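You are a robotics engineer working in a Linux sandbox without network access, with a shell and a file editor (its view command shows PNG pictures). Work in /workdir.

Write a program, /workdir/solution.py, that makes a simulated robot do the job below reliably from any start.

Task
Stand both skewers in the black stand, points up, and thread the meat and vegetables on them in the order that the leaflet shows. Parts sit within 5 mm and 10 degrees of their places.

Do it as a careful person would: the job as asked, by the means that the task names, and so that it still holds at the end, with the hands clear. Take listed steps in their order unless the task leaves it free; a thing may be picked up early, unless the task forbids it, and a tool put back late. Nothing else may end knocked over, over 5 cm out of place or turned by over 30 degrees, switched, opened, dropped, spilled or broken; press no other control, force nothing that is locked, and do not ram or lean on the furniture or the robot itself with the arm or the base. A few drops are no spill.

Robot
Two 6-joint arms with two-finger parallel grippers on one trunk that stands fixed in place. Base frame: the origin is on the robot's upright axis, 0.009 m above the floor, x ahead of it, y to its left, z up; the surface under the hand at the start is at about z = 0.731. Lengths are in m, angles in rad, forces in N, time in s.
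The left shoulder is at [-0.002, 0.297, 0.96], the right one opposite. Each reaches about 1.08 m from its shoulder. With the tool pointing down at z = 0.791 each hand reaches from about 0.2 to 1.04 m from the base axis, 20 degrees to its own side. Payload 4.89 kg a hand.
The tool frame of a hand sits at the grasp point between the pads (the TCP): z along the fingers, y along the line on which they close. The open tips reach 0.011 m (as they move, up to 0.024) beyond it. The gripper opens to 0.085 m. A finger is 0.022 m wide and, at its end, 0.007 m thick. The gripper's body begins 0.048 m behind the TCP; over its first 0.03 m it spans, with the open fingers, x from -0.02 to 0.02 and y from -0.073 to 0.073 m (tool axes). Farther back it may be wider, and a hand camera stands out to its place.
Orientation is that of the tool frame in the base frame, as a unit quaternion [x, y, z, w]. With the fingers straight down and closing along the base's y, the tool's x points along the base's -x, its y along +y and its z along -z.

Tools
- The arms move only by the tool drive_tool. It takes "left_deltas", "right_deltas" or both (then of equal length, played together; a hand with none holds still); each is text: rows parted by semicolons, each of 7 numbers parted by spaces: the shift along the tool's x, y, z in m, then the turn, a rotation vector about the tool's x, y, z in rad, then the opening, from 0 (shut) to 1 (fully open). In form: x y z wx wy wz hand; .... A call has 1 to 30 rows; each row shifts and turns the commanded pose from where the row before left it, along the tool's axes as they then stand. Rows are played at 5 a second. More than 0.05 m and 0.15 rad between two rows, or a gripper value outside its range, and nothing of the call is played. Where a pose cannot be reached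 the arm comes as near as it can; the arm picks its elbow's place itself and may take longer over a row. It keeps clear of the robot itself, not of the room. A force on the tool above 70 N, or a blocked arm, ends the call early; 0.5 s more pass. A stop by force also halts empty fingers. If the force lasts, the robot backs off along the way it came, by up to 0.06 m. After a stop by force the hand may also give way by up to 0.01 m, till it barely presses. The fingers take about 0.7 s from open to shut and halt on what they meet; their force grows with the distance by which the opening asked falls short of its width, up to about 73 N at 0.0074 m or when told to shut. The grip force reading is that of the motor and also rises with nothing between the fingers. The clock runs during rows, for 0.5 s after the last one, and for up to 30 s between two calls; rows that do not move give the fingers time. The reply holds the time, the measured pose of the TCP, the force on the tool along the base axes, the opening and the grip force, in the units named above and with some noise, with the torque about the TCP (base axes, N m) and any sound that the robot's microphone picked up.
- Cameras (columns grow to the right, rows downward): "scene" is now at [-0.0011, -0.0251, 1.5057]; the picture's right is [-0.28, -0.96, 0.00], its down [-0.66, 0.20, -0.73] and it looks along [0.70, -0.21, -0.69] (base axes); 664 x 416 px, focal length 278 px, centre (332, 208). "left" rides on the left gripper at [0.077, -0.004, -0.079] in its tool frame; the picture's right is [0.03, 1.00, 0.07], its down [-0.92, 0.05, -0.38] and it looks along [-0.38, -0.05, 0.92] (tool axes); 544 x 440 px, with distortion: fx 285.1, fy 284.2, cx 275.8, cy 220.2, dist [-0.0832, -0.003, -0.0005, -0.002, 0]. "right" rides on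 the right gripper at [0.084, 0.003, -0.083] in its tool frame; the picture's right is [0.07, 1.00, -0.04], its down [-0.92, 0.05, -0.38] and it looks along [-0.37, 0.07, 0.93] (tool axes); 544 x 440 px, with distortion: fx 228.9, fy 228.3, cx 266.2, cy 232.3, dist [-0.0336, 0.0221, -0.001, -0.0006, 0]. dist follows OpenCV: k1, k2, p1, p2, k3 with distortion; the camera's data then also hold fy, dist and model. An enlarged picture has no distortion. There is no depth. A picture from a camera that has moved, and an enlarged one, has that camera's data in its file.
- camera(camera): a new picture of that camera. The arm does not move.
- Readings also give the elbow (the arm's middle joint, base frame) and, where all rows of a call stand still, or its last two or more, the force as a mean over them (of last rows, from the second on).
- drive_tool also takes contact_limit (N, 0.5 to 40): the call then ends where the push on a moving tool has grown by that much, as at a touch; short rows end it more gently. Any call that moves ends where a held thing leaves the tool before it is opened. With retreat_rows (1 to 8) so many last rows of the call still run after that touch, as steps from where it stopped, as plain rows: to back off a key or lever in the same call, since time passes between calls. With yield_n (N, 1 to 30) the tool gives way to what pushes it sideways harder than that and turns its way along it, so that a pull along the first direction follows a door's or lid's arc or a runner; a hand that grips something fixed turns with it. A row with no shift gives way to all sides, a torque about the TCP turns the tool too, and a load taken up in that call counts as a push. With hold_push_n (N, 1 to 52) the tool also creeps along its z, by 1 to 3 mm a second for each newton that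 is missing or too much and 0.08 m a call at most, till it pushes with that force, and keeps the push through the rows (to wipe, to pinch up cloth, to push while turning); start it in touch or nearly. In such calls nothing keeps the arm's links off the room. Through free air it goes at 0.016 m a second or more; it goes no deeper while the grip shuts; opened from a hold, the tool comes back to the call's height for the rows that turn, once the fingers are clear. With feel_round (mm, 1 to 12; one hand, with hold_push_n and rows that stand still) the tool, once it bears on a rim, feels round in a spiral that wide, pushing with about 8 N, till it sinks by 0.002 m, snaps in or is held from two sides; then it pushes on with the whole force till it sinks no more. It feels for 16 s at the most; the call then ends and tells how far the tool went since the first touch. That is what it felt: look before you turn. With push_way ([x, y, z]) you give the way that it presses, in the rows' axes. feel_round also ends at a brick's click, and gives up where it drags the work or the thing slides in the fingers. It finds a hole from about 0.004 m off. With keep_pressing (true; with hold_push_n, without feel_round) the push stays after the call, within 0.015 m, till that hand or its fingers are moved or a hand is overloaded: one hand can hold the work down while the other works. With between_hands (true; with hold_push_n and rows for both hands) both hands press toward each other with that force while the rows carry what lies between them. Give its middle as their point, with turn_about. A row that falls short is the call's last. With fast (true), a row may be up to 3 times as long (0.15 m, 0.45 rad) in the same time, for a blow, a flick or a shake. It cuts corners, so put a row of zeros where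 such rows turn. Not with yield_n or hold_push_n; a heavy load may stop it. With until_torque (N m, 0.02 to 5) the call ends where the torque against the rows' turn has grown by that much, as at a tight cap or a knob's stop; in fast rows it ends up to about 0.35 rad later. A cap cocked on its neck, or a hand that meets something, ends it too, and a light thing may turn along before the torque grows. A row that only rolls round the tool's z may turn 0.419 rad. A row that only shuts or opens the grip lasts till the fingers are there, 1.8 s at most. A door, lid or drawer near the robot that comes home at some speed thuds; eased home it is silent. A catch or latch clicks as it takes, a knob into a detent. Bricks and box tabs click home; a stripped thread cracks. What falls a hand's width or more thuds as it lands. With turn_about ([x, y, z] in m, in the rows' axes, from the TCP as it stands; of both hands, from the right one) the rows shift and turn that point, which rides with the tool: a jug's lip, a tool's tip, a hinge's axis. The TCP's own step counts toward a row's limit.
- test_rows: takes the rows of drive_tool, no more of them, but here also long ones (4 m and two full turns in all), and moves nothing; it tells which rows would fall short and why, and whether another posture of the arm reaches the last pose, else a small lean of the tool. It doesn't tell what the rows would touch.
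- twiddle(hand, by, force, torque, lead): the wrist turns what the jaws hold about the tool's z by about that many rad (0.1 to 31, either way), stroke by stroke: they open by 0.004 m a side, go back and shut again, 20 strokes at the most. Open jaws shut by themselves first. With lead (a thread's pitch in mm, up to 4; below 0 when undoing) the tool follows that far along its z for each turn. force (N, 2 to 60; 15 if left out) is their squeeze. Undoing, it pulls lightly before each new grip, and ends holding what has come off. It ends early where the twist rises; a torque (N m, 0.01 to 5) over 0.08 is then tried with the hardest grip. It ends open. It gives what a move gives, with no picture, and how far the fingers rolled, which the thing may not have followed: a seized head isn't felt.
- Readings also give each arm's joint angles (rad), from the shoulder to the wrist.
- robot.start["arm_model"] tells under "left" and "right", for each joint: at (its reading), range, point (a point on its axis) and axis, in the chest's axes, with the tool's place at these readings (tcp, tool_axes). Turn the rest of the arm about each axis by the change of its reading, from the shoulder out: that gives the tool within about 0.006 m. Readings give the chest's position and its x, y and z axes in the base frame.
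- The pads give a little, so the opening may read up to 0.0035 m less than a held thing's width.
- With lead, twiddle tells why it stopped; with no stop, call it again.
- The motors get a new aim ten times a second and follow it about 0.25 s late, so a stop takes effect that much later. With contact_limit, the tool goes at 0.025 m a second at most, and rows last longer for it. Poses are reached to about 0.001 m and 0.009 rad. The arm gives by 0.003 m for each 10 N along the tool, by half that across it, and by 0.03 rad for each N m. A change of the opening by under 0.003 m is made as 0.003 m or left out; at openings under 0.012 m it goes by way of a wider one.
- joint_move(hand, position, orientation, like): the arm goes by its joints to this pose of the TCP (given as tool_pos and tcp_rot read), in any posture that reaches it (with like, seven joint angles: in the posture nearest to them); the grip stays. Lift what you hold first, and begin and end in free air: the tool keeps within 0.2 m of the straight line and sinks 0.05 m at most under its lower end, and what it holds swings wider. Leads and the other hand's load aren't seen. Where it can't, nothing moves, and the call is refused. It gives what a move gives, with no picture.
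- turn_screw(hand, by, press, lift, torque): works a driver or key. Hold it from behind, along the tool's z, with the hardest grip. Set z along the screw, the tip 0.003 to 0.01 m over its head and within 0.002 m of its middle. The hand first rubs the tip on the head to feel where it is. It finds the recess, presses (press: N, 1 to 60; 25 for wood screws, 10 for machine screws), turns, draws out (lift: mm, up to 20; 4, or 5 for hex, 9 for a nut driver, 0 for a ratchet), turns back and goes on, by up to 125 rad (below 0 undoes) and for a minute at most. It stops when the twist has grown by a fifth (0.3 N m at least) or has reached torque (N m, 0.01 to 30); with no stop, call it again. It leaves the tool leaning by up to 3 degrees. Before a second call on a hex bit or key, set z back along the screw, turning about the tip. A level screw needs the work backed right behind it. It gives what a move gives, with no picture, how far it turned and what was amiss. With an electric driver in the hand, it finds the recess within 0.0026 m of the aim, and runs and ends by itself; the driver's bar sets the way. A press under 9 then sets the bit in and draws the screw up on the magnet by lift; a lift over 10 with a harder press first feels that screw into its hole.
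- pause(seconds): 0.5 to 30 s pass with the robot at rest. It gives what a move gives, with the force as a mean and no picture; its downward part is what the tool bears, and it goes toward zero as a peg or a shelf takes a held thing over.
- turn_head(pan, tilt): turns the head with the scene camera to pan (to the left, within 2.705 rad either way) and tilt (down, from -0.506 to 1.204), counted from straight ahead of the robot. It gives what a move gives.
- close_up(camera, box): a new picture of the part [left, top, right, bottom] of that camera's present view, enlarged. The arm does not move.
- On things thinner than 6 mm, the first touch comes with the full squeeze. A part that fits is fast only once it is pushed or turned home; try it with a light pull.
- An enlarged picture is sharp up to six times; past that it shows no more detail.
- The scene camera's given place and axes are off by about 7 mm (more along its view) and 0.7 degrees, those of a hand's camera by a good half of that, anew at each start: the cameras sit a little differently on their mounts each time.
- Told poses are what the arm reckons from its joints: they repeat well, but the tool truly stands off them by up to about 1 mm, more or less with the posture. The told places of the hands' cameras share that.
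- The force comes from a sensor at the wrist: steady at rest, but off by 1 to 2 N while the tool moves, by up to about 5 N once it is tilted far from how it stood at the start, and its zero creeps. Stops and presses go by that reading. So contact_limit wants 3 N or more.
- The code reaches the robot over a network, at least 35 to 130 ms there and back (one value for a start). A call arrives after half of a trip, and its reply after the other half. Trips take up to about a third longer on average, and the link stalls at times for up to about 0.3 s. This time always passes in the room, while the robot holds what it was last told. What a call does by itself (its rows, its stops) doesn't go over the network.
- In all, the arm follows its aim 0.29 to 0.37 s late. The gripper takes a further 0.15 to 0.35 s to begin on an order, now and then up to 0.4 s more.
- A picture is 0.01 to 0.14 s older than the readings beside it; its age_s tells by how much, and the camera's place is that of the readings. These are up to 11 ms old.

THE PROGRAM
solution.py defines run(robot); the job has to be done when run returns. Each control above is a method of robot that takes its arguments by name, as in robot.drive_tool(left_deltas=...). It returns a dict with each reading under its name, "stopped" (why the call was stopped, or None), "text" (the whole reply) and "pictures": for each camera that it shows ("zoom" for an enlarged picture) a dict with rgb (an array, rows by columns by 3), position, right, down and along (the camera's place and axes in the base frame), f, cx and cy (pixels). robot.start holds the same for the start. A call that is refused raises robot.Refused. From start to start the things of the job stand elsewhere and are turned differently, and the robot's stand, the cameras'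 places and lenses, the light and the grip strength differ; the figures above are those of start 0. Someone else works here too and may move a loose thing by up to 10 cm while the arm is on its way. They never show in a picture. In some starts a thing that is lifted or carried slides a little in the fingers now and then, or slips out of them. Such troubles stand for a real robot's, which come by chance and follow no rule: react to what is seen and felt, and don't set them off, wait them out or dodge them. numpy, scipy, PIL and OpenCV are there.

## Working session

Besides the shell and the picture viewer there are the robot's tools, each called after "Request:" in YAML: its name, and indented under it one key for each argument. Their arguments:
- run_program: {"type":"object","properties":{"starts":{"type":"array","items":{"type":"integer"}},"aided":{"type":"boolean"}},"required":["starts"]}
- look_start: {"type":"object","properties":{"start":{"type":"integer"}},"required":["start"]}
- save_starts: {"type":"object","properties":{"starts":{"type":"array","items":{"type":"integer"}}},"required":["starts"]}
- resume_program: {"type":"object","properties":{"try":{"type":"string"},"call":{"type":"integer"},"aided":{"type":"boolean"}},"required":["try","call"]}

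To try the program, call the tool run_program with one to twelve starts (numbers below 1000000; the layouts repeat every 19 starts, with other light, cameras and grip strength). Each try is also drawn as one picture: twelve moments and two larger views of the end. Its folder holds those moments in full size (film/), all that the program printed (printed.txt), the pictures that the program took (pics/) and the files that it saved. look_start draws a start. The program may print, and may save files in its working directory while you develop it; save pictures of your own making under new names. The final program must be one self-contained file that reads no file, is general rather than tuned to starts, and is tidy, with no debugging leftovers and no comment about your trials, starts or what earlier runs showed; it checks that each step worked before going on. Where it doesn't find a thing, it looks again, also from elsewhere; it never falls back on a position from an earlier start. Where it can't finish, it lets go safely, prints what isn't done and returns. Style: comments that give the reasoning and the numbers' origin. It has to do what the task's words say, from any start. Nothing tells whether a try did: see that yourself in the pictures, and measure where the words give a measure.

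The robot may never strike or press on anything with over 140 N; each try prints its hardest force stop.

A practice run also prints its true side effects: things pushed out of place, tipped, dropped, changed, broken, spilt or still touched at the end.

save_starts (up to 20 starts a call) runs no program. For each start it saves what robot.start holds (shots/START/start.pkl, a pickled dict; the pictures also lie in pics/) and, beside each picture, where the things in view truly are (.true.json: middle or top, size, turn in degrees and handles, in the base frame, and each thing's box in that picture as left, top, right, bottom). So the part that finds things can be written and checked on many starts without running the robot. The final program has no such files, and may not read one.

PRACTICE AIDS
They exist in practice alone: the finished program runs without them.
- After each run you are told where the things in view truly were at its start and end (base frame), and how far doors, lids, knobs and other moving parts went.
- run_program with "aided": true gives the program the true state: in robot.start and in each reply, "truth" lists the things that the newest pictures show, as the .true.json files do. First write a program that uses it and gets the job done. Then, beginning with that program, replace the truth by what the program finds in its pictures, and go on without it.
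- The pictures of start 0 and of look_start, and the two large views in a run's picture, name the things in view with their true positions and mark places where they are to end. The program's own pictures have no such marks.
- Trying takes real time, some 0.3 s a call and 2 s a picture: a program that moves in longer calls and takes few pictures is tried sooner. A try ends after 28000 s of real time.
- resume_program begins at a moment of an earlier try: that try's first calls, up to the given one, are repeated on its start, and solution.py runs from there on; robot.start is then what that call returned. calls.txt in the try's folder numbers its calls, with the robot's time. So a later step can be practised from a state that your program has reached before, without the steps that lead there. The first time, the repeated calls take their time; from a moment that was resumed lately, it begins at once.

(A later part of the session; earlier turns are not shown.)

```bash
cd /workdir/dev; cat parts/30_calib.py parts/40_fit.py parts/50_find.py
```

```text
# ---------------------------------------------------------------- setting the cameras right

def matched_features(views):
    """For each pair of views, the pixels at which both show the same detail."""
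    sift = cv2.SIFT_create(1200, contrastThreshold=0.03, enable_precise_upscale=True)
    found = []
    for view in views:
        grey = cv2.normalize(cv2.cvtColor(view.rgb, cv2.COLOR_RGB2GRAY), None, 0, 255, cv2.NORM_MINMAX)
        keys, descriptors = sift.detectAndCompute(grey, None)
        if len(keys) > 20:
            found.append((view, np.array([key.pt for key in keys]), descriptors))
    pairs = []
    for (a, in_a, of_a), (b, in_b, of_b) in itertools.combinations(found, 2):
        links = np.array([(best.queryIdx, best.trainIdx) for best, other in cv2.BFMatcher().knnMatch(of_a, of_b, 2)
                          if best.distance < 0.8 * other.distance], int).reshape(-1, 2)
        if len(links) < 10 or np.linalg.norm(a.pose.p - b.pose.p) < 0.1:
            continue
        in_a, in_b = in_a[links[:, 0]], in_b[links[:, 1]]
        points, gaps = crossing(a, in_a, b, in_b)
        # Even as told, the cameras' rays meet within 30 mm, and they meet beyond the fingers.
        sound = (gaps < 0.03) & (a.pose.inverse()(points)[:, 2] > 0.2) & (b.pose.inverse()(points)[:, 2] > 0.2)
        if sound.sum() >= 10:
            pairs.append((a, in_a[sound], b, in_b[sound]))
    return pairs


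def crossing(a, in_a, b, in_b):
    """Where the rays of two views pass each other, and by how much they miss."""
    ray_a, ray_b, base = a.rays(in_a), b.rays(in_b), b.pose.p - a.pose.p
    normal = np.cross(ray_a, ray_b)
    along = (np.cross(base, ray_b) * normal).sum(-1) / ((normal ** 2).sum(-1) + 1e-12)
    return a.pose.p + along[..., None] * ray_a, np.abs(unit(normal) @ base)


def correct_cameras(views, pairs):
    """Shift and turn each camera on its mount so that the matched rays meet.

    The unknowns are six for each camera, and three for each view, since the tool stands
    off its told place. They are small, so the misses are linear in them.
    """
    cameras = list(dict.fromkeys(view.camera for view in views))
    doubt = np.concatenate([([7 * MM] * 3 + [0.7 * DEG] * 3) * len(cameras), [0.4 * MM] * 3 * len(views)])
    slopes, misses = [], []
    for a, in_a, b, in_b in pairs:
        ray_a, ray_b, base = a.rays(in_a), b.rays(in_b), b.pose.p - a.pose.p
        normal, lever_a, lever_b = np.cross(ray_a, ray_b), np.cross(ray_b, base), np.cross(base, ray_a)
        pixel = np.hypot(np.linalg.norm(lever_a, axis=1) / a.f, np.linalg.norm(lever_b, axis=1) / b.f)
        slope = np.zeros((len(normal), len(doubt)))
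        for view, by_shift, by_turn in ((a, -normal, np.cross(ray_a, lever_a)), (b, normal, np.cross(ray_b, lever_b))):
            own, shared = 6 * len(cameras) + 3 * views.index(view), 6 * cameras.index(view.camera)
            slope[:, shared:shared + 6] += np.hstack([by_shift @ view.pose.m, by_turn @ view.pose.m])
            slope[:, own:own + 3] = by_shift
        slopes.append(slope / pixel[:, None] * doubt)
        misses.append(normal @ base / pixel)
    slopes, misses = np.vstack(slopes), np.concatenate(misses)
    errors = np.zeros(len(doubt))
    for tolerance in np.geomspace(10, 0.4, 25):  # pixels; wrong matches fade out as it shrinks
        weighted = slopes.T / (1 + ((misses + slopes @ errors) / tolerance) ** 2) ** 2
        errors = np.linalg.solve(weighted @ slopes + np.eye(len(doubt)), -weighted @ misses)
    for camera, error in zip(cameras, (errors * doubt)[:6 * len(cameras)].reshape(-1, 6)):
        camera.error = camera.error @ Pose(error[:3], rot(error[3:]))
# ---------------------------------------------------------------- fitting shapes to pictures

def sample(image, pixels):
    """The image's values at a two-dimensional array of pixels."""
    pixels = np.asarray(pixels, np.float32)
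    return cv2.remap(image, pixels[..., 0], pixels[..., 1], cv2.INTER_LINEAR, borderMode=cv2.BORDER_REPLICATE)


def outline(view, points, count):
    """Evenly spread points on the outline of a convex body, and its outward normals in the picture."""
    pixels = view.pixels(points)
    hull = cv2.convexHull(pixels.astype(np.float32), returnPoints=False)[:, 0]
    hull = np.append(hull, hull[0])
    sides = np.diff(pixels[hull], axis=0)
    run = np.append(0, np.cumsum(np.linalg.norm(sides, axis=1)))
    where = np.interp(np.linspace(0, run[-1], count, endpoint=False), run, np.arange(len(hull)))
    side, part = where.astype(int), (where % 1)[:, None]
    return (1 - part) * points[hull[side]] + part * points[hull[side + 1]], unit(sides[side, ::-1] * [1, -1])


def edges_near(view, image, points, normals, reach):
    """How far out from each point the image falls most steeply, and by how much within 2 pixels."""
    scale, pixels = view.scale(points.mean(0)), view.pixels(points)
    half = max(int(2 * reach * scale), 4)
    offsets = np.arange(-half - 2, half + 3) / 2
    profiles = sample(image, pixels[:, None] + offsets[:, None] * normals[:, None])
    falls = profiles[:, :-4] - profiles[:, 4:]
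    best = np.argmax((falls * (1 - 0.5 * np.linspace(-1, 1, 2 * half + 1) ** 2))[:, 1:-1], axis=1) + 1
    before, peak, after = (falls[np.arange(len(best)), best + i] for i in (-1, 0, 1))
    fine = np.clip((after - before) / np.maximum(2 * (2 * peak - before - after), 1e-9), -1, 1)
    return (best + fine - half) / 2 / scale, np.maximum(peak, 0) * view.shows(pixels, 2)


def fit_outline(shape, pose, sights, free, reach, up=UP):
    """Move a convex shape till its outline lies on the edges of the pictures.

    sights are pairs of a view and an image that is about 1 higher on the thing than around it;
    free tells which of the shifts and turns may change, in axes whose z is up; reach is how far off
    the pose may be. Gives the pose and the share of its outline in view that has an edge on it.
    """
    size = np.abs(shape).max()
    ways = np.kron(np.diag([1, 1 / size]), turn_onto(UP, up).T)[np.flatnonzero(free)]
    for span in [*np.geomspace(reach, 1.5 * MM, 6), 1.5 * MM]:
        slopes, gaps, trust, slack, shown = [], [], [], [], 0
        for view, image in sights:
            points, normals = outline(view, pose(shape), 72 if size < 0.05 else 160)
            shown += view.shows(view.pixels(points)).sum()
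            gap, fall = edges_near(view, image, points, normals, span)
            moved = points + MM * (ways[:, None, :3] + np.cross(ways[:, None, 3:], points - pose.p))
            scale = view.scale(pose.p)
            slopes.append(((view.pixels(moved) - view.pixels(points)) * normals).sum(-1).T / (scale * MM))
            gaps.append(gap)
            trust.append(np.clip((fall - 0.08) / 0.12, 0, 1))
            slack.append(np.full(len(gap), np.hypot(0.6 * MM, 0.6 / scale)))  # the food is a little lumpy
        slopes, gaps, trust, slack = map(np.concatenate, (slopes, gaps, trust, slack))
        step = np.zeros(len(ways))
        for tolerance in (span, span / 2, span / 3, span / 3):
            weighted = slopes.T * trust / (1 + ((gaps - slopes @ step) / tolerance) ** 2)
            step = np.linalg.solve(weighted @ slopes + 0.05 * np.eye(len(ways)), weighted @ gaps)
        move = step @ ways
        pose = Pose(pose.p + move[:3], rot(move[3:]) @ pose.m)
    return pose, float(trust @ np.exp(-0.5 * ((gaps - slopes @ step) / slack) ** 2)) / max(shown, 50)


def best_fit(shape, guesses, *how):
    """The best of fit_outline from several guesses."""
    return max((fit_outline(shape, guess, *how) for guess in guesses), key=lambda fit: fit[1], default=(None, 0.0))


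def search_level(view, image, shape, z, turns, cell, count):
    """The likeliest poses of a convex shape at this height within reach, by the edges along its outline."""
    grid = np.stack(np.meshgrid(*(np.arange(*span, cell) for span in WITHIN_REACH), z, indexing="ij"), -1)[:, :, 0]
    seen = view.shows(view.pixels(grid))
    if seen.sum() < 100:
        return []
    crop = np.ix_(seen.any(1), seen.any(0))
    grid, seen = grid[crop], seen[crop]
    middle = grid[seen].mean(0)
    flat = sample(cv2.GaussianBlur(image, (0, 0), 0.5 * cell * view.scale(middle)), view.pixels(grid))
    falls = -np.array(np.gradient(flat)) * seen
    pad = int(3 * np.abs(shape).max() / cell) + 2
    falls = np.pad(falls / (np.hypot(*falls) + 0.04), ((0, 0), (pad, pad), (pad, pad)))  # any clear edge counts 1
    scores = np.zeros((len(turns), *seen.shape), np.float32)
    for score, turn in zip(scores, turns):
        rim = view.on_level(view.pixels(outline(view, Pose(middle, turn)(shape), 32)[0]), z) - middle
        normals = unit(np.cross(np.roll(rim, -1, 0) - np.roll(rim, 1, 0), UP))
        normals = (normals * np.sign((normals * rim).sum()) / len(rim)).astype(np.float32)
        for (i, j), normal in zip(np.clip(np.rint(rim[:, :2] / cell).astype(int) + pad, 0, 2 * pad), normals):
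            window = falls[:, i:i + seen.shape[0], j:j + seen.shape[1]]
            score += window[0] * normal[0] + window[1] * normal[1]
    best = scores.max(0)
    peaks = np.argwhere((best == cv2.dilate(best, np.ones((9, 9)))) & (best > 0.25))
    peaks = sorted(map(tuple, peaks), key=lambda peak: -best[peak])[:count]
    return [Pose(grid[i, j], turns[scores[:, i, j].argmax()]) for i, j in peaks]


def spins(period, step):
    return [rot(UP * angle * DEG) for angle in np.arange(-period / 2, period / 2, step)]


def pattern(*radii):
    """Level shifts to try: none, then six on each ring."""
    return np.array([0 * UP] + [radius * spin[0] for radius in radii for spin in spins(360, 60)])
# ---------------------------------------------------------------- finding the things

SLIDE, SLIDE_AND_SPIN = (1, 1, 0, 0, 0, 0), (1, 1, 0, 0, 0, 1)
SKEWER_SHOWS = 0.35  # sight_skewer gives over 0.5 for a skewer, and up to 0.2 for the print behind it
ON_ITS_SIDE = [spin @ rot(LEFT * np.pi / 2) for spin in spins(180, 22.5)]


def hue_and_saturation(rgb):
    chroma = rgb @ REDNESS + 1j * (rgb @ [0, 0.866, -0.866])
    return np.angle(chroma, deg=True), np.abs(chroma) / (rgb.sum(-1) + 0.05)


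def brassiness(rgb):
    """From 0 to 1. Brass has hardly any blue, and its hue lies between a tomato's and a pepper's."""
    in_hue = np.clip((30 - np.abs(hue_and_saturation(rgb)[0] - 45)) / 10, 0, 1)
    return in_hue * np.clip(1 - 3 * rgb[..., 2] / (rgb.sum(-1) + 1e-3), 0, 1)


def find_plate(view, plate, z, last_seen=None):
    """Poses that a flat thing may have, with x away from the robot, and how well each fits; the best first."""
    sight = view.sight(plate.tint)
    guesses = search_level(*sight, plate.shape, z, spins(180, 4), 5 * MM, 8) + [last_seen]
    fits = [fit_outline(plate.shape, guess, [sight], SLIDE_AND_SPIN, 10 * MM) for guess in guesses if guess]
    return sorted(fits, key=lambda fit: -fit[1])


@dataclass(eq=False)
class Piece:
    kind: Kind
    pose: Pose
    score: float


def ring_colours(view, kind, pose, size):
    """48 colours along a piece's outline, drawn at this part of its true size."""
    rim = outline(view, pose(kind.shape), 48)[0] - pose.p
    return sample(view.colours, view.pixels(pose.p + size * rim[None]))[0]


def skin_match(view, kind, pose):
    """1 if the colour just inside this outline is the kind's, falling to 0 outside its ranges."""
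    colours = ring_colours(view, kind, pose, 0.87)
    skin = np.median(colours[np.argsort(colours @ kind.tint)[24:]], 0)  # the other half may be a cut face
    outside = [(value - np.clip(value, *limits)) / width
               for value, limits, width in zip(hue_and_saturation(skin), (kind.hue, kind.saturation), (8, 0.05))]
    return float(np.exp(-np.sum(np.square(outside))))


def stands_alone(view, kind, pose):
    """1 if the kind's tint ends at this outline; 0 if it runs on to both sides, as along the table's edge."""
    inside, outside = (ring_colours(view, kind, pose, size) @ kind.tint for size in (0.87, 1.3))
    return float(np.clip((np.percentile(inside, 75) - outside.reshape(2, -1).min(0).max()) / 0.35, 0, 1))


def upright_turns(kind):
    return spins(90, 30 if kind.square else 90)


def find_pieces(view, table, on_its_side):
    """Everything in this view that might be food."""
    found = []
    for kind in KINDS:
        turns, half = (ON_ITS_SIDE, kind.girth / 2) if on_its_side else (upright_turns(kind), kind.height / 2)
        sight, free = view.sight(kind.tint), SLIDE_AND_SPIN if len(turns) > 1 else SLIDE
        for guess in search_level(*sight, kind.shape, table.z + LARGE_BOARD.top / 2 + half, turns, 2.5 * MM, 14):
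            guess.p = view.on_level(view.pixels(guess.p), table.ground(guess.p) + half)
            if skin_match(view, kind, guess) > 0.2:
                pose, fit = fit_outline(kind.shape, guess, [sight], free, 4 * MM)
                found.append(Piece(kind, pose, fit * skin_match(view, kind, pose) * stands_alone(view, kind, pose)))
    return found


def find_bore(view, kind, pose):
    """The way from a piece's middle to the mouth of its bore, and how clearly that shows (0 to 1)."""
    cell, line = 0.25 * MM, unit(view.pose.p - pose.p)
    plane = turn_onto(UP, line)[:, :2]
    steps = np.arange(-80, 81) * cell
    grid = np.stack(np.meshgrid(steps, steps), -1)
    mouth = kind.height / 2 - 1.5 * MM  # it shows where the rounded lip ends
    patch = sample(view.colours, view.pixels(pose.p + grid @ plane.T))
    radius = np.linalg.norm(grid, axis=-1)
    face = np.median(patch[radius < 11 * MM], 0)
    # The bore is darker than the face. In the middle, where one may see through it, it can be of any colour.
    darker = np.max(face - patch, -1) / (0.4 * face.max() + 1e-6)
    shaded = np.where(radius < 4 * MM, np.abs(darker), darker)
    odd = np.clip(shaded + 2 * np.linalg.norm(unit(patch) - unit(face), axis=-1), 0, 1)
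    near = radius[52:-52, 52:-52]
    disc, ring = near < 3.9 * MM, (near > 4.5 * MM) & (near < 7 * MM)
    response = cv2.filter2D(odd.astype(np.float32), -1, (disc / disc.sum() - ring / ring.sum()).astype(np.float32))
    response[radius > 0.95 * mouth] = 0
    peak = response > 0.9 * response.max()
    if not peak.any():
        return pose.axis, 0.0
    aside = plane @ grid[peak].mean(0) * (1 - mouth / np.linalg.norm(view.pose.p - pose.p))
    return unit(aside + line * np.sqrt(mouth ** 2 - aside @ aside)), float(response.max())


def ridges(image, columns):
    """From 0 to 1, how much each pixel is lighter, or darker, than both of those so many columns aside."""
    rises = [image - np.roll(image, shift, axis=1) for shift in (-columns, columns)]
    ridge = np.maximum(np.maximum(np.minimum(*rises), -np.maximum(*rises)), 0)
    return ridge / (ridge + 0.2)


def slide_to_handle(view, skewer, reach):
    """Slide a skewer along itself to where steel, brass and steel follow each other; and that contrast."""
    toward = view.pose.p - skewer.p
    surface = HANDLE[2] * unit(toward - (toward @ skewer.axis) * skewer.axis)
    slides, run = np.arange(-reach, reach, 0.25 * MM), np.arange(-16, 163) * MM + MM / 2
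    pixels = view.pixels(skewer.p + surface + (slides[:, None] + run)[..., None] * skewer.axis)
    colours = sample(view.colours, pixels)
    brass = np.clip(colours @ YELLOWNESS / (colours.sum(-1) + 0.1) / 0.2, 0, 1) * view.shows(pixels)
    handle = brass[:, (run > 0) & (run < 16 * MM)].mean(1)  # the guard may hide 16 mm to either side
    tang = brass[:, run < 0].mean(1)
    shaft = brass[:, run > GUARD[1] + 16 * MM].reshape(len(slides), -1, 16).mean(2).max(1)  # its yellowest 16 mm
    best = np.argmax(handle - tang - 0.3 * shaft)
    return skewer + slides[best] * skewer.axis, float(handle[best] - max(tang[best], shaft[best]))


def find_skewers(view, table):
    """Scores and rough poses of lying skewers: a thin grey line from a brass patch."""
    z = table.z + SKEWER_ON_REST
    scale = view.scale(view.on_level(np.array(view.rgb.shape[1::-1]) / 2, z))
    brass = np.float32(brassiness(view.colours) * np.minimum(2 * view.colours[..., 0], 1))  # shaded wood is darker
    brass = cv2.GaussianBlur(brass, (0, 0), min(3 * MM * scale, 20))
    seeds = np.argwhere((brass == cv2.dilate(brass, np.ones((15, 15)))) & (brass > 0.25))
    seeds = seeds[table.before_leaflets(view.on_level(seeds[:, ::-1], table.z)) > 0]  # not the printed handles
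    ways = np.array([level(angle * DEG) for angle in range(360)])
    along, across = np.arange(28, 165, 4) * MM, np.arange(-12, 13) * MM
    offsets = ways[:, None, None] * along[:, None] + np.cross(UP, ways)[:, None, None] * across[:, None, None]
    found = []
    for seed in sorted(seeds, key=lambda seed: -brass[tuple(seed)])[:12]:
        handle = view.on_level(seed[::-1], z)
        pixels = view.pixels(handle + offsets)
        fan = sample(view.colours, pixels.reshape(360, -1, 2)).reshape(offsets.shape)
        grey = np.clip(1.5 - 10 * hue_and_saturation(fan)[1], 0, 1) * view.shows(pixels)
        blue = fan[..., 2]  # steel outshines the wood most in blue
        steel = ((ridges(blue, 4) + ridges(blue, 2)) * grey).mean(-1) * grey.mean(-1) * (np.abs(across) < 8.5 * MM)
        way, line = np.unravel_index(steel.argmax(), steel.shape)
        shoulder = handle + np.cross(UP, ways[way]) * across[line] - ways[way] * HANDLE[1] / 2
        skewer, contrast = slide_to_handle(view, Pose(shoulder, turn_onto(UP, ways[way])), 20 * MM)
        if steel.max() > 0.15 and contrast > 0.3 and table.in_sight(view, handle, HANDLE[2]):
            found.append((float(steel.max() * contrast * brass[tuple(seed)]), skewer))
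    return found


def close_sight(view, kind, place):
    """As View.sight, but with the onion's rings, glints and other gaps under 5 mm filled in."""
    size = 2 * int(2.5 * MM * view.scale(place)) + 1
    disc = cv2.getStructuringElement(cv2.MORPH_ELLIPSE, (size, size))
    return view, cv2.morphologyEx(view.sight(kind.tint)[1], cv2.MORPH_CLOSE, disc)


def facing_sight(view, kind, pose):
    """As View.sight. Seen along its bore, though, an aubergine is not dark but light."""
    along = angle_between(view.pose.p - pose.p, pose.axis) < 30 * DEG
    return view.sight(kind.tint - 2 * along * kind.tint.mean())


def measure_piece(views, kind, near):
    """A piece's whole pose from close views: its place from the outlines, its axis from the bore."""
    sights = [close_sight(view, kind, near) for view in views]

    def fitted(places, turns, reach, any_height=True):
        guesses = itertools.starmap(Pose, itertools.product(places, turns))
        return best_fit(kind.shape, guesses, sights, (1, 1, any_height, 0, 0, len(turns) > 1), reach)

    # From afar, a leaning piece is misplaced by up to 20 mm.
    pose, fit = fitted(near + pattern(10 * MM, 20 * MM), upright_turns(kind), 8 * MM, any_height=False)
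    lying, lying_fit = fitted([pose.p], ON_ITS_SIDE, 6 * MM)
    for reach in (5 * MM, 3 * MM, 3 * MM):
        bores = [way * clear for way, clear in (find_bore(view, kind, pose) for view in views) if clear > 0.4]
        if bores:
            lean = turn_onto(UP, np.sum(bores, 0))
            pose, fit = fitted([pose.p], [lean @ turn for turn in upright_turns(kind)], reach)
    if not bores or lying_fit > fit + 0.2:
        pose, fit = fitted([lying.p], [lying.m @ roll for roll in spins(90, 10)], 3 * MM)  # it may stand on a corner
    return Piece(kind, pose, fit * skin_match(views[0], kind, pose))


def sight_skewer(view, skewer, reach, length):
    """The skewer, moved across the line of sight to where this view shows it; and how clearly it shows.

    The brass handle gives its place. The shaft gives only its direction, as the glint on it is off its middle.
    """
    aside, cell = unit(np.cross(skewer.axis, view.pose.p - skewer.p)), 0.25 * MM
    across = np.arange(-reach - 11 * MM, reach + 11 * MM, cell)

    def strip(run):
        return sample(view.colours, view.pixels(skewer(run[:, None] * UP)[:, None] + across[:, None] * aside))

    grip = np.arange(3, 18) * MM
    brass = brassiness(cv2.GaussianBlur(strip(grip), (11, 1), 2)).mean(0)
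    inner, outer = (int(edge / cell) for edge in (HANDLE[2] - MM, HANDLE[2] + MM))
    contrast = np.minimum(*(np.roll(brass, way * inner) - np.roll(brass, way * outer) for way in (-1, 1)))

    run = np.arange(SHAFT[0] + 12 * MM, length, 2 * MM)
    shaft = cv2.GaussianBlur(strip(run), (21, 1), MM / cell)
    # Steel may be just as light as the wood behind it, but it is greyer.
    ridge = np.maximum(ridges(shaft[..., 2], 14), ridges(2 * hue_and_saturation(shaft)[1], 14))
    lines = np.array(list(itertools.product(np.flatnonzero(np.abs(across) < reach), repeat=2)))
    share = (run - grip.mean()) / (length - grip.mean())
    columns = np.rint(lines[:, :1] * (1 - share) + lines[:, 1:] * share).astype(int)
    about = np.arange(-6, 7)
    scores = ridge[np.arange(len(run)), columns].mean(1) + contrast[lines[:, :1] + about].max(1)
    scores *= 1 - 8 * np.ptp(across[lines], axis=1)  # 4 degrees off cost a tenth, so that edges behind it lose a tie
    first, last = across[lines[scores > 0.985 * scores.max()]].mean(0)
    near = lines[scores.argmax(), 0] + about
    middle = across[near[contrast[near].argmax()]]
    low = skewer(grip.mean() * UP) + middle * aside
    high = skewer(length * UP) + (middle + last - first) * aside
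    log('  plane', view.camera.name, middle / MM, (first - middle) / MM, (last - first) / MM, contrast[near].max(), scores.max())  #dbg
    return pose_with(turn_onto(skewer.axis, high - low) @ skewer.m, grip.mean() * UP, low), float(scores.max())


def skewer_plane(view, skewer, length):
    """The plane through the camera and a skewer, as a point and a normal."""
    skewer = slide_to_handle(view, sight_skewer(view, skewer, 20 * MM, length)[0], 15 * MM)[0]
    skewer, clear = sight_skewer(view, skewer, 5 * MM, length)
    if clear < SKEWER_SHOWS:
        raise Setback("the skewer is not where it should be")
    return view.pose.p, unit(np.cross(skewer.axis, skewer.p - view.pose.p))


def skewer_in_planes(skewer, planes):
    """The skewer, moved onto the line in which two planes meet."""
    points, normals = map(np.array, zip(*planes))
    axis = unit(np.cross(*normals))
    shift = np.linalg.lstsq(normals, ((points - skewer.p) * normals).sum(1), rcond=None)[0]
    return Pose(skewer.p + shift, turn_onto(skewer.axis, axis * np.sign(axis @ skewer.axis)) @ skewer.m)
```

```bash
cd /workdir/dev; cat parts/60_table.py parts/75_look.py
```

```text
# ---------------------------------------------------------------- what is on the table

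SAME_PLACE = 22 * MM  # the middles of two pieces, or of two handles, are farther apart than this
LIKELY = 0.42         # food scores more than this, shadows and stains less


@dataclass(eq=False)
class Block:
    """An upright prism under this pose: a rectangle with the half sizes core, grown by a radius."""
    pose: Pose
    radius: float
    core: tuple = (0, 0)

    def beside(self, points):
        beyond = np.abs(self.pose.inverse()(points)[..., :2]) - self.core
        return np.linalg.norm(np.maximum(beyond, 0), axis=-1) - self.radius


def hand_balls(opening):
    """Rows of x, y, z (tool axes) and radius of balls that cover the gripper and its camera."""
    half = opening / 2 / MM
    tip = 24 - 57 + np.sqrt(57 ** 2 - (half - 5) ** 2)  # the fingers swing on 57 mm links
    finger = [(x, half + 3.5, tip - back, 3.5) for x in (-9, 0, 9) for back in (2, 10, 19, 28, 37)]
    finger += [(0, half + 5, tip - 28, 11), (0, half + 10, tip - 48, 15), (0, 54, -60, 20), (0, 22, -62, 21)]
    body = [(0, 0, -z, 42) for z in (100, 135, 170, 205)] + [(80, 0, -98, 27), (-42, 0, -100, 24)]
    return MM * np.vstack([finger, np.multiply(finger, [1, -1, 1, 1]), body])


class Table:
    """Where the things were last seen, and how far the job has come."""
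    LEAFLET_LEAN, LEAFLET_TOP = 30 * DEG, 0.27

    def __init__(self):
        self.z = 0.731  # as the task gives it, until it is measured
        self.plates = {}
        self.leaflet_feet = (WITHIN_REACH[1], [WITHIN_REACH[0][1]] * 2)  # x as a function of y
        self.skewers = []   # those that still lie
        self.pieces = []    # every guess, so one place may be listed as several kinds
        self.stacks = {}    # for each socket that holds a skewer, the pieces on it
        self.tried = []     # each kind that has been tried for (None for a skewer), and where
        self.failed = []    # poses in which the hand did not get what it came for
        self.awaits = None  # the side whose next piece has been picked up but not seated

    def socket(self, side):
        return self.plates[STAND](SOCKETS[side])

    def point(self, side):
        return self.socket(side) + UP * SHAFT[1]

    def seat(self, side):
        """Where the next piece comes to rest."""
        return self.socket(side) + UP * (GUARD[1] + sum(kind.height for kind in self.stacks[side]))

    def hope(self, kind, place):
        """A factor for a guess's score that falls with each try there, so that other guesses get their turn."""
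        return 0.85 ** sum(other is kind and apart(place, there) < SAME_PLACE for other, there in self.tried)

    def failures_like(self, pose):
        return sum(apart(pose.p, other.p) < 12 * MM and angle_between(pose.axis, other.axis) < 12 * DEG
                   for other in self.failed)

    def by_the_rest(self, place):
        return REST in self.plates and Block(self.plates[REST], 0.02, REST.core).beside(place) < 0

    def plate_blocks(self):
        return [Block(pose + UP * plate.top, plate.corner, plate.core) for plate, pose in self.plates.items()]

    def ground(self, place):
        return max([self.z] + [block.pose.p[2] for block in self.plate_blocks() if block.beside(place) < 0])

    def settled(self, piece):
        """A measured piece made to lie exactly on its surface, which is known better than it was seen."""
        kind, pose = piece.kind, piece.pose
        if angle_between(pose.axis, UP) < 9 * DEG:  # on a board's edge a piece leans by twice that or more
            pose = Pose(pose.p, turn_onto(pose.axis, UP) @ pose.m)
        foot = pose(kind.shape)[:, 2].min()
        drop = min((foot - self.ground(pose.p + kind.radius * spin[0]) for spin in spins(360, 45)), key=abs)
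        return Piece(kind, pose + -drop * UP if abs(drop) < 7 * MM else pose, piece.score)

    def before_leaflets(self, points):
        x, y, z = np.moveaxis(points, -1, 0)
        before = np.interp(y, *self.leaflet_feet) - x
        return before * np.cos(self.LEAFLET_LEAN) + (z - self.z) * np.sin(self.LEAFLET_LEAN)

    def trace_leaflets(self, pairs):
        """Find the leaflets' lower edge from the details of their print that two views share."""
        found = [points[gaps < 1.5 * MM] for points, gaps in itertools.starmap(crossing, pairs)]
        x, y, z = np.vstack(found).T
        feet = x - (z - self.z) * np.tan(self.LEAFLET_LEAN)
        printed = (z > self.z + 0.05) & (z < self.z + self.LEAFLET_TOP) & (feet < WITHIN_REACH[0][1] + 0.1)
        stations = np.arange(*WITHIN_REACH[1], 0.01)
        line = []
        for station in stations:
            gaps = np.where(printed, np.abs(y - station), np.inf)
            nearest = np.argsort(gaps)[:40]
            line.append(np.median(feet[nearest]) if gaps[nearest[10]] < 0.1 else WITHIN_REACH[0][1] + 0.1)
        self.leaflet_feet = (stations, line)

    def in_sight(self, view, place, gap=0.032):
        """Whether a place on the table is in this view, and shows at least this far beside the standing skewers."""
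        if not view.shows(view.pixels(place), 0.02 * view.scale(place)):
            return False
        for side in self.stacks:
            column = view.pixels(np.linspace(self.socket(side), self.seat(side), 20))
            if np.linalg.norm(column - view.pixels(place), axis=1).min() < gap * view.scale(self.seat(side)):
                return False
        return True

    def note_plates(self, view, plates):
        """Take each plate's best fit that lies on the open table; the large board comes before the small."""
        for plate in plates:
            self.plates.pop(plate, None)
        for plate in plates:
            for pose, fit in find_plate(view, plate, self.z):
                if fit > 0.3 and self.ground(pose.p) == self.z and self.before_leaflets(pose.p) > 0.03:
                    self.plates[plate] = pose
                    break

    def layer_shows(self, view, side, layer):
        """How clearly a layer shows in its place: a piece gives 0.3 to 0.9, what is behind it seldom 0.1."""
        *below, kind = RECIPES[side][:layer + 1]
        place = self.socket(side) + UP * (GUARD[1] + sum(other.height for other in below) + kind.height / 2)
        pose, fit = best_fit(kind.shape, [Pose(place, turn) for turn in upright_turns(kind)],
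                             [view.sight(kind.tint)], SLIDE_AND_SPIN, 2 * MM)
        return fit * np.sqrt(skin_match(view, kind, pose)) * np.exp(-(apart(pose.p, place) / (5 * MM)) ** 4)

    def note_stacks(self, view):
        """See whether the last step worked. Even a piece that slipped may have fallen onto its skewer."""
        for side, recipe in enumerate(RECIPES):
            stack = self.stacks.pop(side, [])
            if stack or sight_skewer(view, Pose(self.socket(side)), 4 * MM, 0.19)[1] > SKEWER_SHOWS:
                log('stack', side, len(stack), [self.layer_shows(view, side, i) for i in (len(stack) - 1, len(stack)) if 0 <= i < 5])  #dbg
                if side == self.awaits and self.layer_shows(view, side, len(stack)) > 0.35:
                    log('! on the skewer after all', side, len(stack))  #dbg
                    stack.append(recipe[len(stack)])
                elif stack and self.layer_shows(view, side, len(stack) - 1) < 0.1:
                    log('! not on the skewer', side, len(stack))  #dbg
                    stack.pop()
                self.stacks[side] = stack
        self.awaits = None

    def note_skewers(self, views):
        self.skewers, wanted = [], len(SOCKETS) - len(self.stacks)
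        found = [guess for view in views if wanted for guess in find_skewers(view, self)]
        for _, skewer in sorted(found, key=lambda guess: -guess[0] * self.hope(None, guess[1].p)):
            # The rest's wood can pass for brass, and a shaft that crosses it for another skewer.
            twice = any(apart(other.inverse()(skewer([UP * GUARD[1], UP * 0.12])), UP).max() < 12 * MM
                        or apart(other.p, skewer.p) < SAME_PLACE for other in self.skewers)
            if not twice and len(self.skewers) < wanted:
                log('skewer seen', _, skewer.p, skewer.axis)  #dbg
                self.skewers.append(skewer)

    def note_pieces(self, views, fallen_too):
        """What these views cannot show is remembered."""
        self.pieces = [piece for piece in self.pieces if not any(self.in_sight(view, piece.pose.p) for view in views)]
        for view, on_its_side in itertools.product(views, {False, fallen_too}):
            for piece in find_pieces(view, self, on_its_side):
                place = piece.pose.p
                piece.score -= 0.15 * self.by_the_rest(place)  # its wooden bars can pass for food
                if piece.score > 0.25 and self.in_sight(view, place) and self.before_leaflets(place) > 0.005:
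                    self.pieces.append(piece)

    def forget(self, place):
        self.pieces = [piece for piece in self.pieces if apart(piece.pose.p, place) > SAME_PLACE]

    def free_spots(self):
        """Places on the boards, those farthest from other food first."""
        spots = [self.plates[board]([x, y, board.top]) for board in (LARGE_BOARD, SMALL_BOARD) if board in self.plates
                 for x, y in itertools.product(*np.outer(board.core - 0.03, np.linspace(-1, 1, 4)))]
        taken = [piece.pose.p for piece in self.pieces if piece.score > LIKELY]
        return sorted(spots, key=lambda spot: -min((apart(spot, place) for place in taken), default=0))

    def blocks(self, but=None):
        """All that the hand has to keep off, but for the piece, skewer or socket that it works on."""
        blocks = self.plate_blocks() + [Block(Pose(self.z * UP), np.inf)]
        if REST in self.plates:  # its two bars
            blocks += [Block(self.plates[REST] @ Pose(MM * np.array([0, y, 31])), 6 * MM, (45 * MM, 0))
                       for y in (-73, 73)]
        for side in SIDES:
            blocks.append(Block(Pose(self.socket(side)), 12 * MM))
            if side in self.stacks and side != but:
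                blocks += [Block(Pose(self.seat(side)), AUBERGINE.radius + 2 * MM),
                           Block(Pose(self.point(side)), SHAFT[2] + 4 * MM)]
        for skewer in self.skewers:
            if not (isinstance(but, Pose) and apart(skewer.p, but.p) < SAME_PLACE):
                blocks += [Block(Pose(skewer(UP * (low + high) / 2) + UP * radius, rot(UP * bearing(skewer.axis))),
                                 MM, ((high - low) / 2, radius)) for low, high, radius in (TANG, HANDLE, GUARD, SHAFT)]
        for piece in self.pieces:
            if piece.score > LIKELY and not (isinstance(but, Piece) and apart(piece.pose.p, but.pose.p) < SAME_PLACE):
                top = piece.pose(piece.kind.shape)[:, 2].max()
                blocks.append(Block(Pose(at_height(piece.pose.p, top + 2 * MM)), piece.kind.radius + MM))
        return blocks

    def room(self, arm, pose, opening, blocks):
        """The least gap around the hand and the wrist. Heights are known better, so gaps above count fourfold."""
        balls = hand_balls(opening)
        points = np.vstack([pose(balls[:, :3]), arm.posture(pose)[1]])
        radii = np.append(balls[:, 3], [0.062] * 4)
        gaps = [np.maximum(self.before_leaflets(points), points[:, 2] - self.z - self.LEAFLET_TOP) - radii]
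        for block in blocks:
            above = points[:, 2] - block.pose.p[2]
            direct = np.hypot(np.maximum(block.beside(points), 0), np.maximum(above, 0))
            gaps.append(np.maximum(direct - radii, 4 * (above - radii)))
        return np.min(gaps)
# ---------------------------------------------------------------- looking about

# The views for setting a hand's camera right. They see the same place with different parts of the
# picture and rolled both ways, which tells a shift of the camera from a turn. In degrees: heading,
# tilt and roll of the line of sight, how far the camera is turned from it, and then the distance.
SETTING_VIEWS = ((-30, 55, 0, 30, 20, 0.7), (0, 40, -70, -30, 20, 0.38), (0, 40, -70, 30, -25, 0.38),
                 (-30, 40, -140, -30, 20, 0.45), (30, 25, -140, -30, -25, 0.38), (30, 55, 0, -30, 20, 0.7),
                 (0, 40, 70, 30, 20, 0.38), (0, 40, 70, -30, -25, 0.38), (-30, 25, 140, 30, -25, 0.38))
CAMERA_PITCH = 22 * DEG  # a hand's camera looks toward the fingers by this much
MIDDLE = np.mean(WITHIN_REACH, axis=1)


class Lookout:
    """The robot, and the ways in which it keeps its picture of the table up to date."""

    def __init__(self, robot):
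        self.robot = robot
        self.arms = [Arm(robot, "right"), Arm(robot, "left")]
        self.head = Camera(robot, "scene")
        self.table = Table()

    def rise(self, arm, height=TRAVEL):
        if arm.aim.p[2] < self.table.z + height - 0.01:
            arm.move(arm.above(arm.aim, self.table.z + height), step=0.02)

    def park(self, but=None):
        """Take the hands up, and out of the head's view and each other's way."""
        for arm in self.arms:
            home = Pose(np.array([0.4, 0.55, 1.1] if arm.side > 0 else [0.32, -0.8, 1.1]), hand_axes(0, 0, 0))
            if arm is not but and apart(arm.aim.p, home.p) > 0.01:
                self.rise(arm)
                arm.swing(home)

    def views_from_above(self, place, radius):
        """Two pictures of a place by the nearer hand's camera, the second from 0.16 m nearer."""
        arm = min(self.arms, key=lambda arm: apart(arm.base, place))
        over = at_height(place, self.table.z + TRAVEL)
        for drawn_in, degrees in itertools.product((0, 0.08, 0.16), (10, 30)):
            heading = bearing(place - arm.base) - arm.side * degrees * DEG  # straight out, the wrist is at its stop
            poses = [Pose(over - (drawn_in + back) * level(heading), hand_axes(heading, FOOD_TILT))
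                     for back in (0.16, 0)]
            if arm.reaches(*poses):
                self.park(but=arm)
                for pose in poses:
                    arm.swing(pose)
                    arm.jaws(arm.FULLY_OPEN)
                    yield arm.camera.look(place, radius)
                return

    def views_of_all(self):
        for y in np.arange(WITHIN_REACH[1][0] + 0.2, WITHIN_REACH[1][1] - 0.1, 0.2):
            yield from self.views_from_above(np.array([MIDDLE[0], y, self.table.z]), 0.25)

    def locate_stand(self, views):
        """Take the stand's pose from the view that shows it best; no more are taken after a clear one."""
        table, stand, best = self.table, None, 0.35  # the hand may hide more than half of it
        last_seen = table.plates.get(STAND)
        for view in views:
            for pose, fit in find_plate(view, STAND, table.z, last_seen):
                # The fingers are black too, so a fit counts 0.1 less for each 0.1 m that the stand would have moved.
                fit -= apart(pose.p, (last_seen or pose).p)
                if fit > best:
                    stand, best = pose, fit
            if stand: log('stand by', view.camera.name, best, (stand.p - (last_seen or stand).p) / MM, truth=('stand', stand.p + UP * 0.018))  #dbg
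            if best > 0.55:
                break
        if not stand:
            raise Setback("the stand is not in sight")
        table.plates[STAND] = stand
        return stand

    def check_stand(self, arm):
        """Measure the stand with the hand that is to work on it, so that this arm's errors cancel."""
        old = self.table.plates[STAND]
        close = arm.camera.look(old.p, 0.14)
        new = self.locate_stand([self.head.look(old.p, 0.25), close])
        if apart(old(SOCKETS), new(SOCKETS)).max() > 10 * MM:
            raise Setback("the stand has been moved")
        self.table.plates[STAND] = fit_outline(STAND.shape, new, [close.sight(STAND.tint)], SLIDE_AND_SPIN, 5 * MM)[0]
        keep('stand', view=close, old=old, new=new, stand=self.table.plates[STAND])  #dbg
        log('stand by hand', fit_outline(STAND.shape, new, [close.sight(STAND.tint)], SLIDE_AND_SPIN, 5 * MM)[1], truth=('stand', self.table.plates[STAND].p + UP * 0.018))  #dbg

    def setting_views(self, arm):
        target = self.table.plates[STAND].p + [0.15, 0.12 * arm.side, 0.09]  # between stand and leaflets
        self.park(but=arm)
        for heading, tilt, roll, aside, down, distance in SETTING_VIEWS:
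            sight = hand_axes(bearing(target - arm.base) - arm.side * heading * DEG, tilt * DEG, -arm.side * roll * DEG)
            axes = sight @ rot(AHEAD * arm.side * aside * DEG) @ rot(LEFT * (CAMERA_PITCH + down * DEG))
            pose = pose_with(axes, arm.camera.mount.p, target - distance * sight[:, 2])
            with contextlib.suppress(Setback):  # some may be out of reach; the others suffice
                arm.swing(pose)
                arm.move(pose)  # so that it stands quite still
                yield arm.camera.look(target, 0.2)

    def get_ready(self):
        """Try the grippers, set the cameras right, and measure the table's height and where the leaflets stand."""
        table = self.table
        self.park()
        for arm in self.arms:
            arm.jaws(0, rest=8)
            arm.strength = arm.feel()[0]
            arm.jaws(arm.FULLY_OPEN)
        self.robot.turn_head(pan=-0.2, tilt=0.75)  # toward MIDDLE
        stand = self.locate_stand(itertools.chain([self.head.look([*MIDDLE, table.z], 1)], self.views_of_all()))
        self.park()
        views = [self.head.look(stand.p - 0.08 * AHEAD, 0.2), self.head.look(stand.p + [0.17, 0, 0.13], 0.28)]
        hand_views = [view for arm in self.arms for view in self.setting_views(arm)]
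        pairs = matched_features(views + hand_views)
        if len(pairs) < 10:
            raise Setback("the cameras see too little to be set right")
        correct_cameras(views + hand_views, pairs)
        sights = [view.sight(STAND.tint) for view in hand_views]
        stand, fit = fit_outline(STAND.shape, self.locate_stand(views), sights, (1, 1, 1, 0, 0, 1), 25 * MM)
        log('ready', fit, stand.p, len(pairs), len(hand_views), [a.strength for a in self.arms], [c.error.p / MM for c in (self.head, *(a.camera for a in self.arms))], truth=('stand', stand.p + UP * 0.018))  #dbg
        if fit < 0.5:
            raise Setback("the cameras do not agree on where the stand is")
        table.plates[STAND], table.z = stand, stand.p[2]
        table.trace_leaflets(pairs)

    def survey(self, thorough):
        """Look over the whole table, since things may have been moved; if thorough, with the hands' cameras too."""
        table = self.table
        self.park()
        wide = self.head.look([*MIDDLE, table.z], 0.38)
        views = [self.head.look([MIDDLE[0], MIDDLE[1] + aside, table.z], 0.2) for aside in (0.45, 0, -0.45)]
        if thorough:
            views += self.views_of_all()
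            self.park()
        stand = self.locate_stand([wide, *views])
        table.note_plates(wide, (REST, LARGE_BOARD, SMALL_BOARD))
        close = self.head.look(stand.p + 0.1 * UP, 0.13)
        table.note_stacks(close)
        table.note_skewers(views)
        table.note_pieces(views, fallen_too=thorough)
        keep('survey', wide=wide, parts=views, table=table, stack=close)  #dbg
```

```bash
cd /workdir/dev; cat parts/70_plan.py parts/78_held.py
```

```text
# ---------------------------------------------------------------- choosing how to hold things

# At this tilt a skewer passes in front of the hand's camera, and the wrist stays 40 mm over the table.
FOOD_TILT = 49 * DEG
# At 45 degrees to a skewer, the hand is as steep when that stands as when it lies. The others are for tight places.
SLANTS = DEG * np.array([45, 20, 0, -20])
PAD_CORNER = MM * np.array([-9, 0, 21])     # 2.5 mm inside the pads' lowest corner at that tilt
PAD_MIDDLE = MM * np.array([-3, 0, 15])     # a shaft through here runs across the whole pad
CAMERA_EDGE = MM * np.array([97, 0, -82])   # where the camera's housing comes nearest to a skewer
SHAFT_GRIP = GUARD[1] + 24 * MM             # the pads just clear the guard
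TRAVEL = 0.34                               # over the table: the skewers' points, a piece, and 0.05 of sinking
SKEWER_TRAVEL = TRAVEL + 0.06               # a held skewer hangs so much lower than a piece
TIGHT, ROOMY = 1.5 * MM, 8 * MM


@dataclass(eq=False)
class Visit:
    """A pose of the hand among the things, reached straight down from a gate above them."""
    arm: Arm
    pose: Pose
    gate: Pose
    opening: float
    cost: float

    @property
    def winding(self):
        """Which way the wrist is wound. With the camera on top it is near one of its two stops."""
        return round(self.arm.angles_at(self.pose)[6] / np.pi)


def cheapest(visits):
    return min(filter(None, visits), key=lambda visit: visit.cost, default=None)


def visit(table, arm, pose, opening, blocks, cost=0.0, height=TRAVEL):
    """The visit to this pose, dearer where it is tight or far; None if it cannot be made."""
    if not arm.posture(pose):
        return None
    room = table.room(arm, pose, opening, blocks)
    if room < TIGHT:
        return None
    gate = arm.above(pose, table.z + height)
    # The pose has to stay in reach when a last look shifts it a little.
    spare = [Pose(pose.p - 5 * MM * arm.inward(pose), rot(UP * turn * DEG) @ pose.m) for turn in (-2, 2)]
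    slope = [Pose(p, pose.m) for p in np.linspace(pose.p, gate.p, 12)] if apart(gate.p, pose.p) else []
    if not arm.reaches(gate, pose, *spare, *slope) or any(table.room(arm, at, opening, blocks) < TIGHT for at in slope):
        return None
    stretch = 5 * max(0.9 - arm.angles_at(gate)[3], 0) + 50 * apart(gate.p, pose.p)
    return Visit(arm, pose, gate, opening, cost + max(ROOMY - room, 0) / MM + stretch + 8 * table.failures_like(pose))


def width_between_pads(piece, axes):
    shape = piece.kind.shape
    return piece.kind.girth + np.ptp(piece.pose(shape) @ axes[:, 1]) - np.ptp(shape[:, 0])


def downward(axes):
    """Down, as nearly as the plane of the pads allows."""
    return unit(np.cross(np.cross(UP, axes[:, 1]), axes[:, 1]))


def holds_on_piece(table, arm, piece, tilt):
    """Visits that put the pads on a piece's sides, the hand at this tilt against its bore."""
    kind, blocks = piece.kind, table.blocks(but=piece)
    for flip, degrees in itertools.product((0, np.pi), range(0, 360, 10)):
        frame = piece.pose.m @ rot(AHEAD * flip)
        axes = frame @ hand_axes(degrees * DEG, tilt)
        if axes[2, 2] > -0.6 or abs(axes[2, 1]) > 0.45:  # the hand, or one finger, would be too low
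            continue
        # Taken across its corners a piece may turn and come loose, the more so the farther they stand out.
        askew = 5 * off_square(degrees * DEG) * (kind.radius - kind.shape[:, 0].max()) / MM + 12 * abs(axes[2, 1])
        sideways = 1.5 * (1 - unit(piece.pose.p - arm.base) @ axes[:, 2])
        # The pads' lower corner goes 5 mm over the piece's foot, but no deeper than keeps its middle on them.
        down = -frame[:, 2] if frame[2, 2] > 0.7 else downward(axes)
        depth = min((kind.shape @ (down @ frame)).max() - 5 * MM, 11 * MM)
        corner = PAD_CORNER * [np.clip(-2 * down @ axes[:, 0], -1, 1), 1, 1]
        for higher, play in itertools.product((0, 4 * MM, 9 * MM), (14 * MM, 8 * MM)):
            pose = pose_with(axes, corner, piece.pose.p + (depth - higher) * down)
            cost = askew + sideways + 20 * higher / kind.height + (14 * MM - play) / (4 * MM)
            found = visit(table, arm, pose, width_between_pads(piece, axes) + play, blocks, cost)
            yield found
            if not arm.posture(pose) or found and found.cost < cost + 1.5:
                break


def upright_grip(tool, piece):
    """A piece's pose in the tool's frame, its z taken as the end of the bore that is nearer the camera."""
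    grip = tool.inverse() @ piece
    return grip if grip.axis @ CAMERA_EDGE > 0 else Pose(grip.p, grip.m @ rot(AHEAD * np.pi))


def righting(grip):
    """The hand's axes that make the held thing stand upright, with the fingers heading straight ahead."""
    return rot(-UP * bearing(grip.m[2])) @ grip.m.T


def way_onto_skewer(table, hold, side, kind, grip):
    """The visit that sets a piece from this hold on its seat; grip is the piece's pose in the tool's frame."""
    axes, blocks = righting(grip), table.blocks(but=side)
    corner, camera = (np.array([PAD_CORNER, CAMERA_EDGE]) - grip.p) @ axes.T
    # Where the pads stand out under the piece, it is let go a little higher and slides home.
    place = table.seat(side) + UP * max(kind.height / 2, 4 * MM - corner[2])
    if camera[0] > -2 * SHAFT[2] and place[2] + camera[2] < table.point(side)[2] + 0.03:
        return None
    normal = bearing(table.plates[STAND].m[:, 0])
    ways = [visit(table, hold.arm, pose_with(rot(UP * (normal + degrees * DEG)) @ axes, grip.p, place),
                  kind.girth + 14 * MM, blocks, abs(degrees) / 15) for degrees in range(-80, 81, 5)]
    for way in filter(None, ways):
        way.cost += 5 * abs(way.winding - hold.winding)  # a lightly held piece creeps while the wrist rolls it over
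        if kind.square:  # the leaflet shows it square to the stand
            way.cost += (off_square(bearing(way.pose.m @ grip.m[:, 0]) - normal) / (3 * DEG)) ** 2
    return cheapest(ways)


def best_hold(table, arms, piece, side):
    """The best hold from which a piece can go straight onto this skewer."""
    best, least = None, np.inf
    holds = [hold for arm in arms for hold in holds_on_piece(table, arm, piece, FOOD_TILT) if hold]
    for hold in sorted(holds, key=lambda hold: hold.cost):
        way = hold.cost < least and way_onto_skewer(table, hold, side, piece.kind, upright_grip(hold.pose, piece.pose))
        if way and hold.cost + way.cost < least:
            best, least = hold, hold.cost + way.cost
    return best


def detour(table, arms, piece, side):
    """The two visits that take a piece anyhow and set it down on a board so that best_hold finds a way."""
    holds = [cheapest(holds_on_piece(table, arm, piece, tilt))
             for arm in arms for tilt in (0, FOOD_TILT / 2, FOOD_TILT, np.pi / 2, np.pi - FOOD_TILT)]
    kind, pose, blocks = piece.kind, piece.pose, table.blocks(but=piece)
    laid = turn_onto(pose.axis, UP) @ pose.m if pose.axis[2] > 0.7 else pose.m
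    for spot, degrees in itertools.product(table.free_spots()[:10], sorted(range(-180, 180, 30), key=abs)):
        axes = rot(UP * degrees * DEG) @ laid
        there = Pose(spot - UP * (kind.shape @ axes[2]).min(), axes)
        ways = {visit(table, hold.arm, there @ pose.inverse() @ hold.pose, hold.opening, blocks, hold.cost): hold
                for hold in holds if hold}
        way = cheapest(ways)
        onward = way and best_hold(table, arms, Piece(kind, there, piece.score), side)
        if onward and table.room(onward.arm, onward.pose, onward.opening, blocks) > 3 * TIGHT:
            return ways[way], way
    raise Setback(f"the {kind.name} cannot be taken")


def hold_on_skewer(table, arm, skewer, slant):
    """The visit that takes a lying skewer by its shaft, the fingers slanting toward the handle by this angle.

    Off its rest the shaft lies low, and is taken nearer the pads' corner.
    """
    axes, blocks = hand_axes(bearing(-skewer.axis), slant - np.arcsin(skewer.axis[2]) / 2), table.blocks(but=skewer)
    points = np.linspace(PAD_MIDDLE, PAD_CORNER, 3) * [np.sign(slant), 1, 1]
    return cheapest(visit(table, arm, pose_with(axes, point, skewer(UP * (SHAFT_GRIP + along * MM))), 24 * MM,
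                          blocks, 3 * shallow + along / 3, SKEWER_TRAVEL)
                    for shallow, point in enumerate(points) for along in range(0, 61, 15))


def way_into_socket(table, arm, side, grip):
    """The visit that seats a held skewer. The hand comes from the side, so the head sees the other way across."""
    axes, blocks, socket = righting(grip), table.blocks(but=side), table.socket(side)
    turns = {degrees: rot(UP * (bearing(socket) - arm.side * degrees * DEG)) for degrees in range(35, 100, 5)}
    return cheapest(visit(table, arm, pose_with(turn @ axes, grip.p, socket), 34 * MM, blocks,
                          abs(degrees - 80) / 10, SKEWER_TRAVEL) for degrees, turn in turns.items())


def way_for_skewer(table, arm, side, grip):
    """Into the socket or, where the hand would come too low for that, back onto the rest to be taken anew."""
    way = way_into_socket(table, arm, side, grip) if -grip.axis[2] > np.sin(np.mean(SLANTS[:2])) else None
    if way or REST not in table.plates:
        return way
    rest = table.plates[REST]
    place = max(rest(BETWEEN_NOTCHES), key=lambda place: min(apart(place, other.p) for other in table.skewers))
    axes = rest.m @ rot(-UP * np.pi / 2) @ rot(LEFT * np.pi / 2) @ righting(grip)
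    return visit(table, arm, pose_with(axes, grip.p, place), 20 * MM, table.blocks(), 20, SKEWER_TRAVEL)
# ---------------------------------------------------------------- things in the hand

HELD = 0.3  # a held piece's outline fits better than this, empty fingers give half of it


class HeldSkewer:
    """A skewer between the pads; hold is the visit that took it, grip its pose in the tool's frame."""

    def __init__(self, hold, pose):
        self.hold, self.arm, self.grip = hold, hold.arm, hold.arm.pose.inverse() @ pose

    def in_hand(self):
        return abs(self.arm.width - 2 * SHAFT[2]) < 2 * MM


class HeldPiece:
    """A piece between the pads. Slides are measured against a first picture, so that errors of seeing cancel."""

    def __init__(self, hold, kind, pose):
        self.hold, self.arm, self.kind = hold, hold.arm, kind
        self.grip = self.first_grip = upright_grip(self.arm.pose, pose)
        self.grip.p[1] = 0  # the pads have pushed it into the middle
        self.last_seen = None
        self.first_sight = self.sight()
        if not self.first_sight or apart(self.grip.inverse()(self.first_sight[0]), UP) > 4 * MM:
            raise Setback(f"the {kind.name} is not well between the fingers")
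        # The pads turn a square piece by a few degrees. The picture errs by as much, so half of what it shows counts.
        self.grip.m = self.grip.m @ rot(UP * bearing(self.last_seen.m[:, 0] @ self.grip.m) / 2)

    def sight(self):
        """Its middle and the way of its bore as they look, in the tool's frame; None if it is not there."""
        kind, tool = self.kind, self.arm.pose
        held = tool @ self.grip
        view = self.arm.camera.look(held.p, 0.04)
        sights, line = [facing_sight(view, kind, held)], view.pose.p - held.p
        guesses = [held + slide * MM * unit(np.cross(tool.m[:, 1], line)) for slide in (0, -4, 4, -8, 8)]
        pose, fit = best_fit(kind.shape, guesses, sights, (1, 1, 1, 0, 0, kind.square), 4 * MM, held.axis)
        if self.last_seen:  # a sheen blurs its size, so it keeps its distance unless another fits clearly better
            as_far, its_fit = fit_outline(kind.shape, tool @ self.last_seen, sights, SLIDE, 4 * MM, line)
            if its_fit > max(fit - 0.15, HELD):
                pose, fit = as_far, its_fit
        keep('sight', view=view, tool=tool, grip=self.grip, kind=kind.name, pose=pose, fit=fit)  #dbg
        log('  sight', fit, held.inverse()(pose.p) / MM)  #dbg
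        seen = tool.inverse() @ pose
        if fit < HELD or np.linalg.norm(seen.p - self.first_grip.p) > 20 * MM:
            return None
        self.last_seen = seen
        return seen.p, find_bore(view, kind, pose)[0] @ tool.m

    def in_hand(self):
        return self.arm.feel()[0] > self.arm.TOUCH or bool(self.sight())

    def has_slid(self):
        """Measure the grip anew; tells whether it has changed by more than the measuring errs."""
        sight, old = self.sight(), self.grip
        if not sight:
            raise Setback(f"the {self.kind.name} has slipped from the fingers")
        # Flat pads let it slide only in their plane, and tip only about the line on which they close.
        shift = (sight[0] - self.first_sight[0]) * [1, 0, 1]
        line = unit((self.arm.camera.mount.p - sight[0]) * [1, 0, 1])
        if abs(shift @ line) < 6 * MM:  # its distance is judged from its size, and no better than this
            shift -= (shift @ line) * line
        tip = np.arcsin(np.cross(self.first_sight[1], sight[1])[1])
        self.grip = Pose(self.first_grip.p + shift, rot(LEFT * tip * (abs(tip) > 12 * DEG)) @ self.first_grip.m)
        log('in hand', old.inverse()(self.grip.p) / MM, tip / DEG, self.arm.squeeze, truth=(self.kind.name, self.arm.pose(self.grip.p)))  #dbg
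        return np.linalg.norm(self.grip.p - old.p) > 4.5 * MM or angle_between(self.grip.axis, old.axis) > 12 * DEG
```

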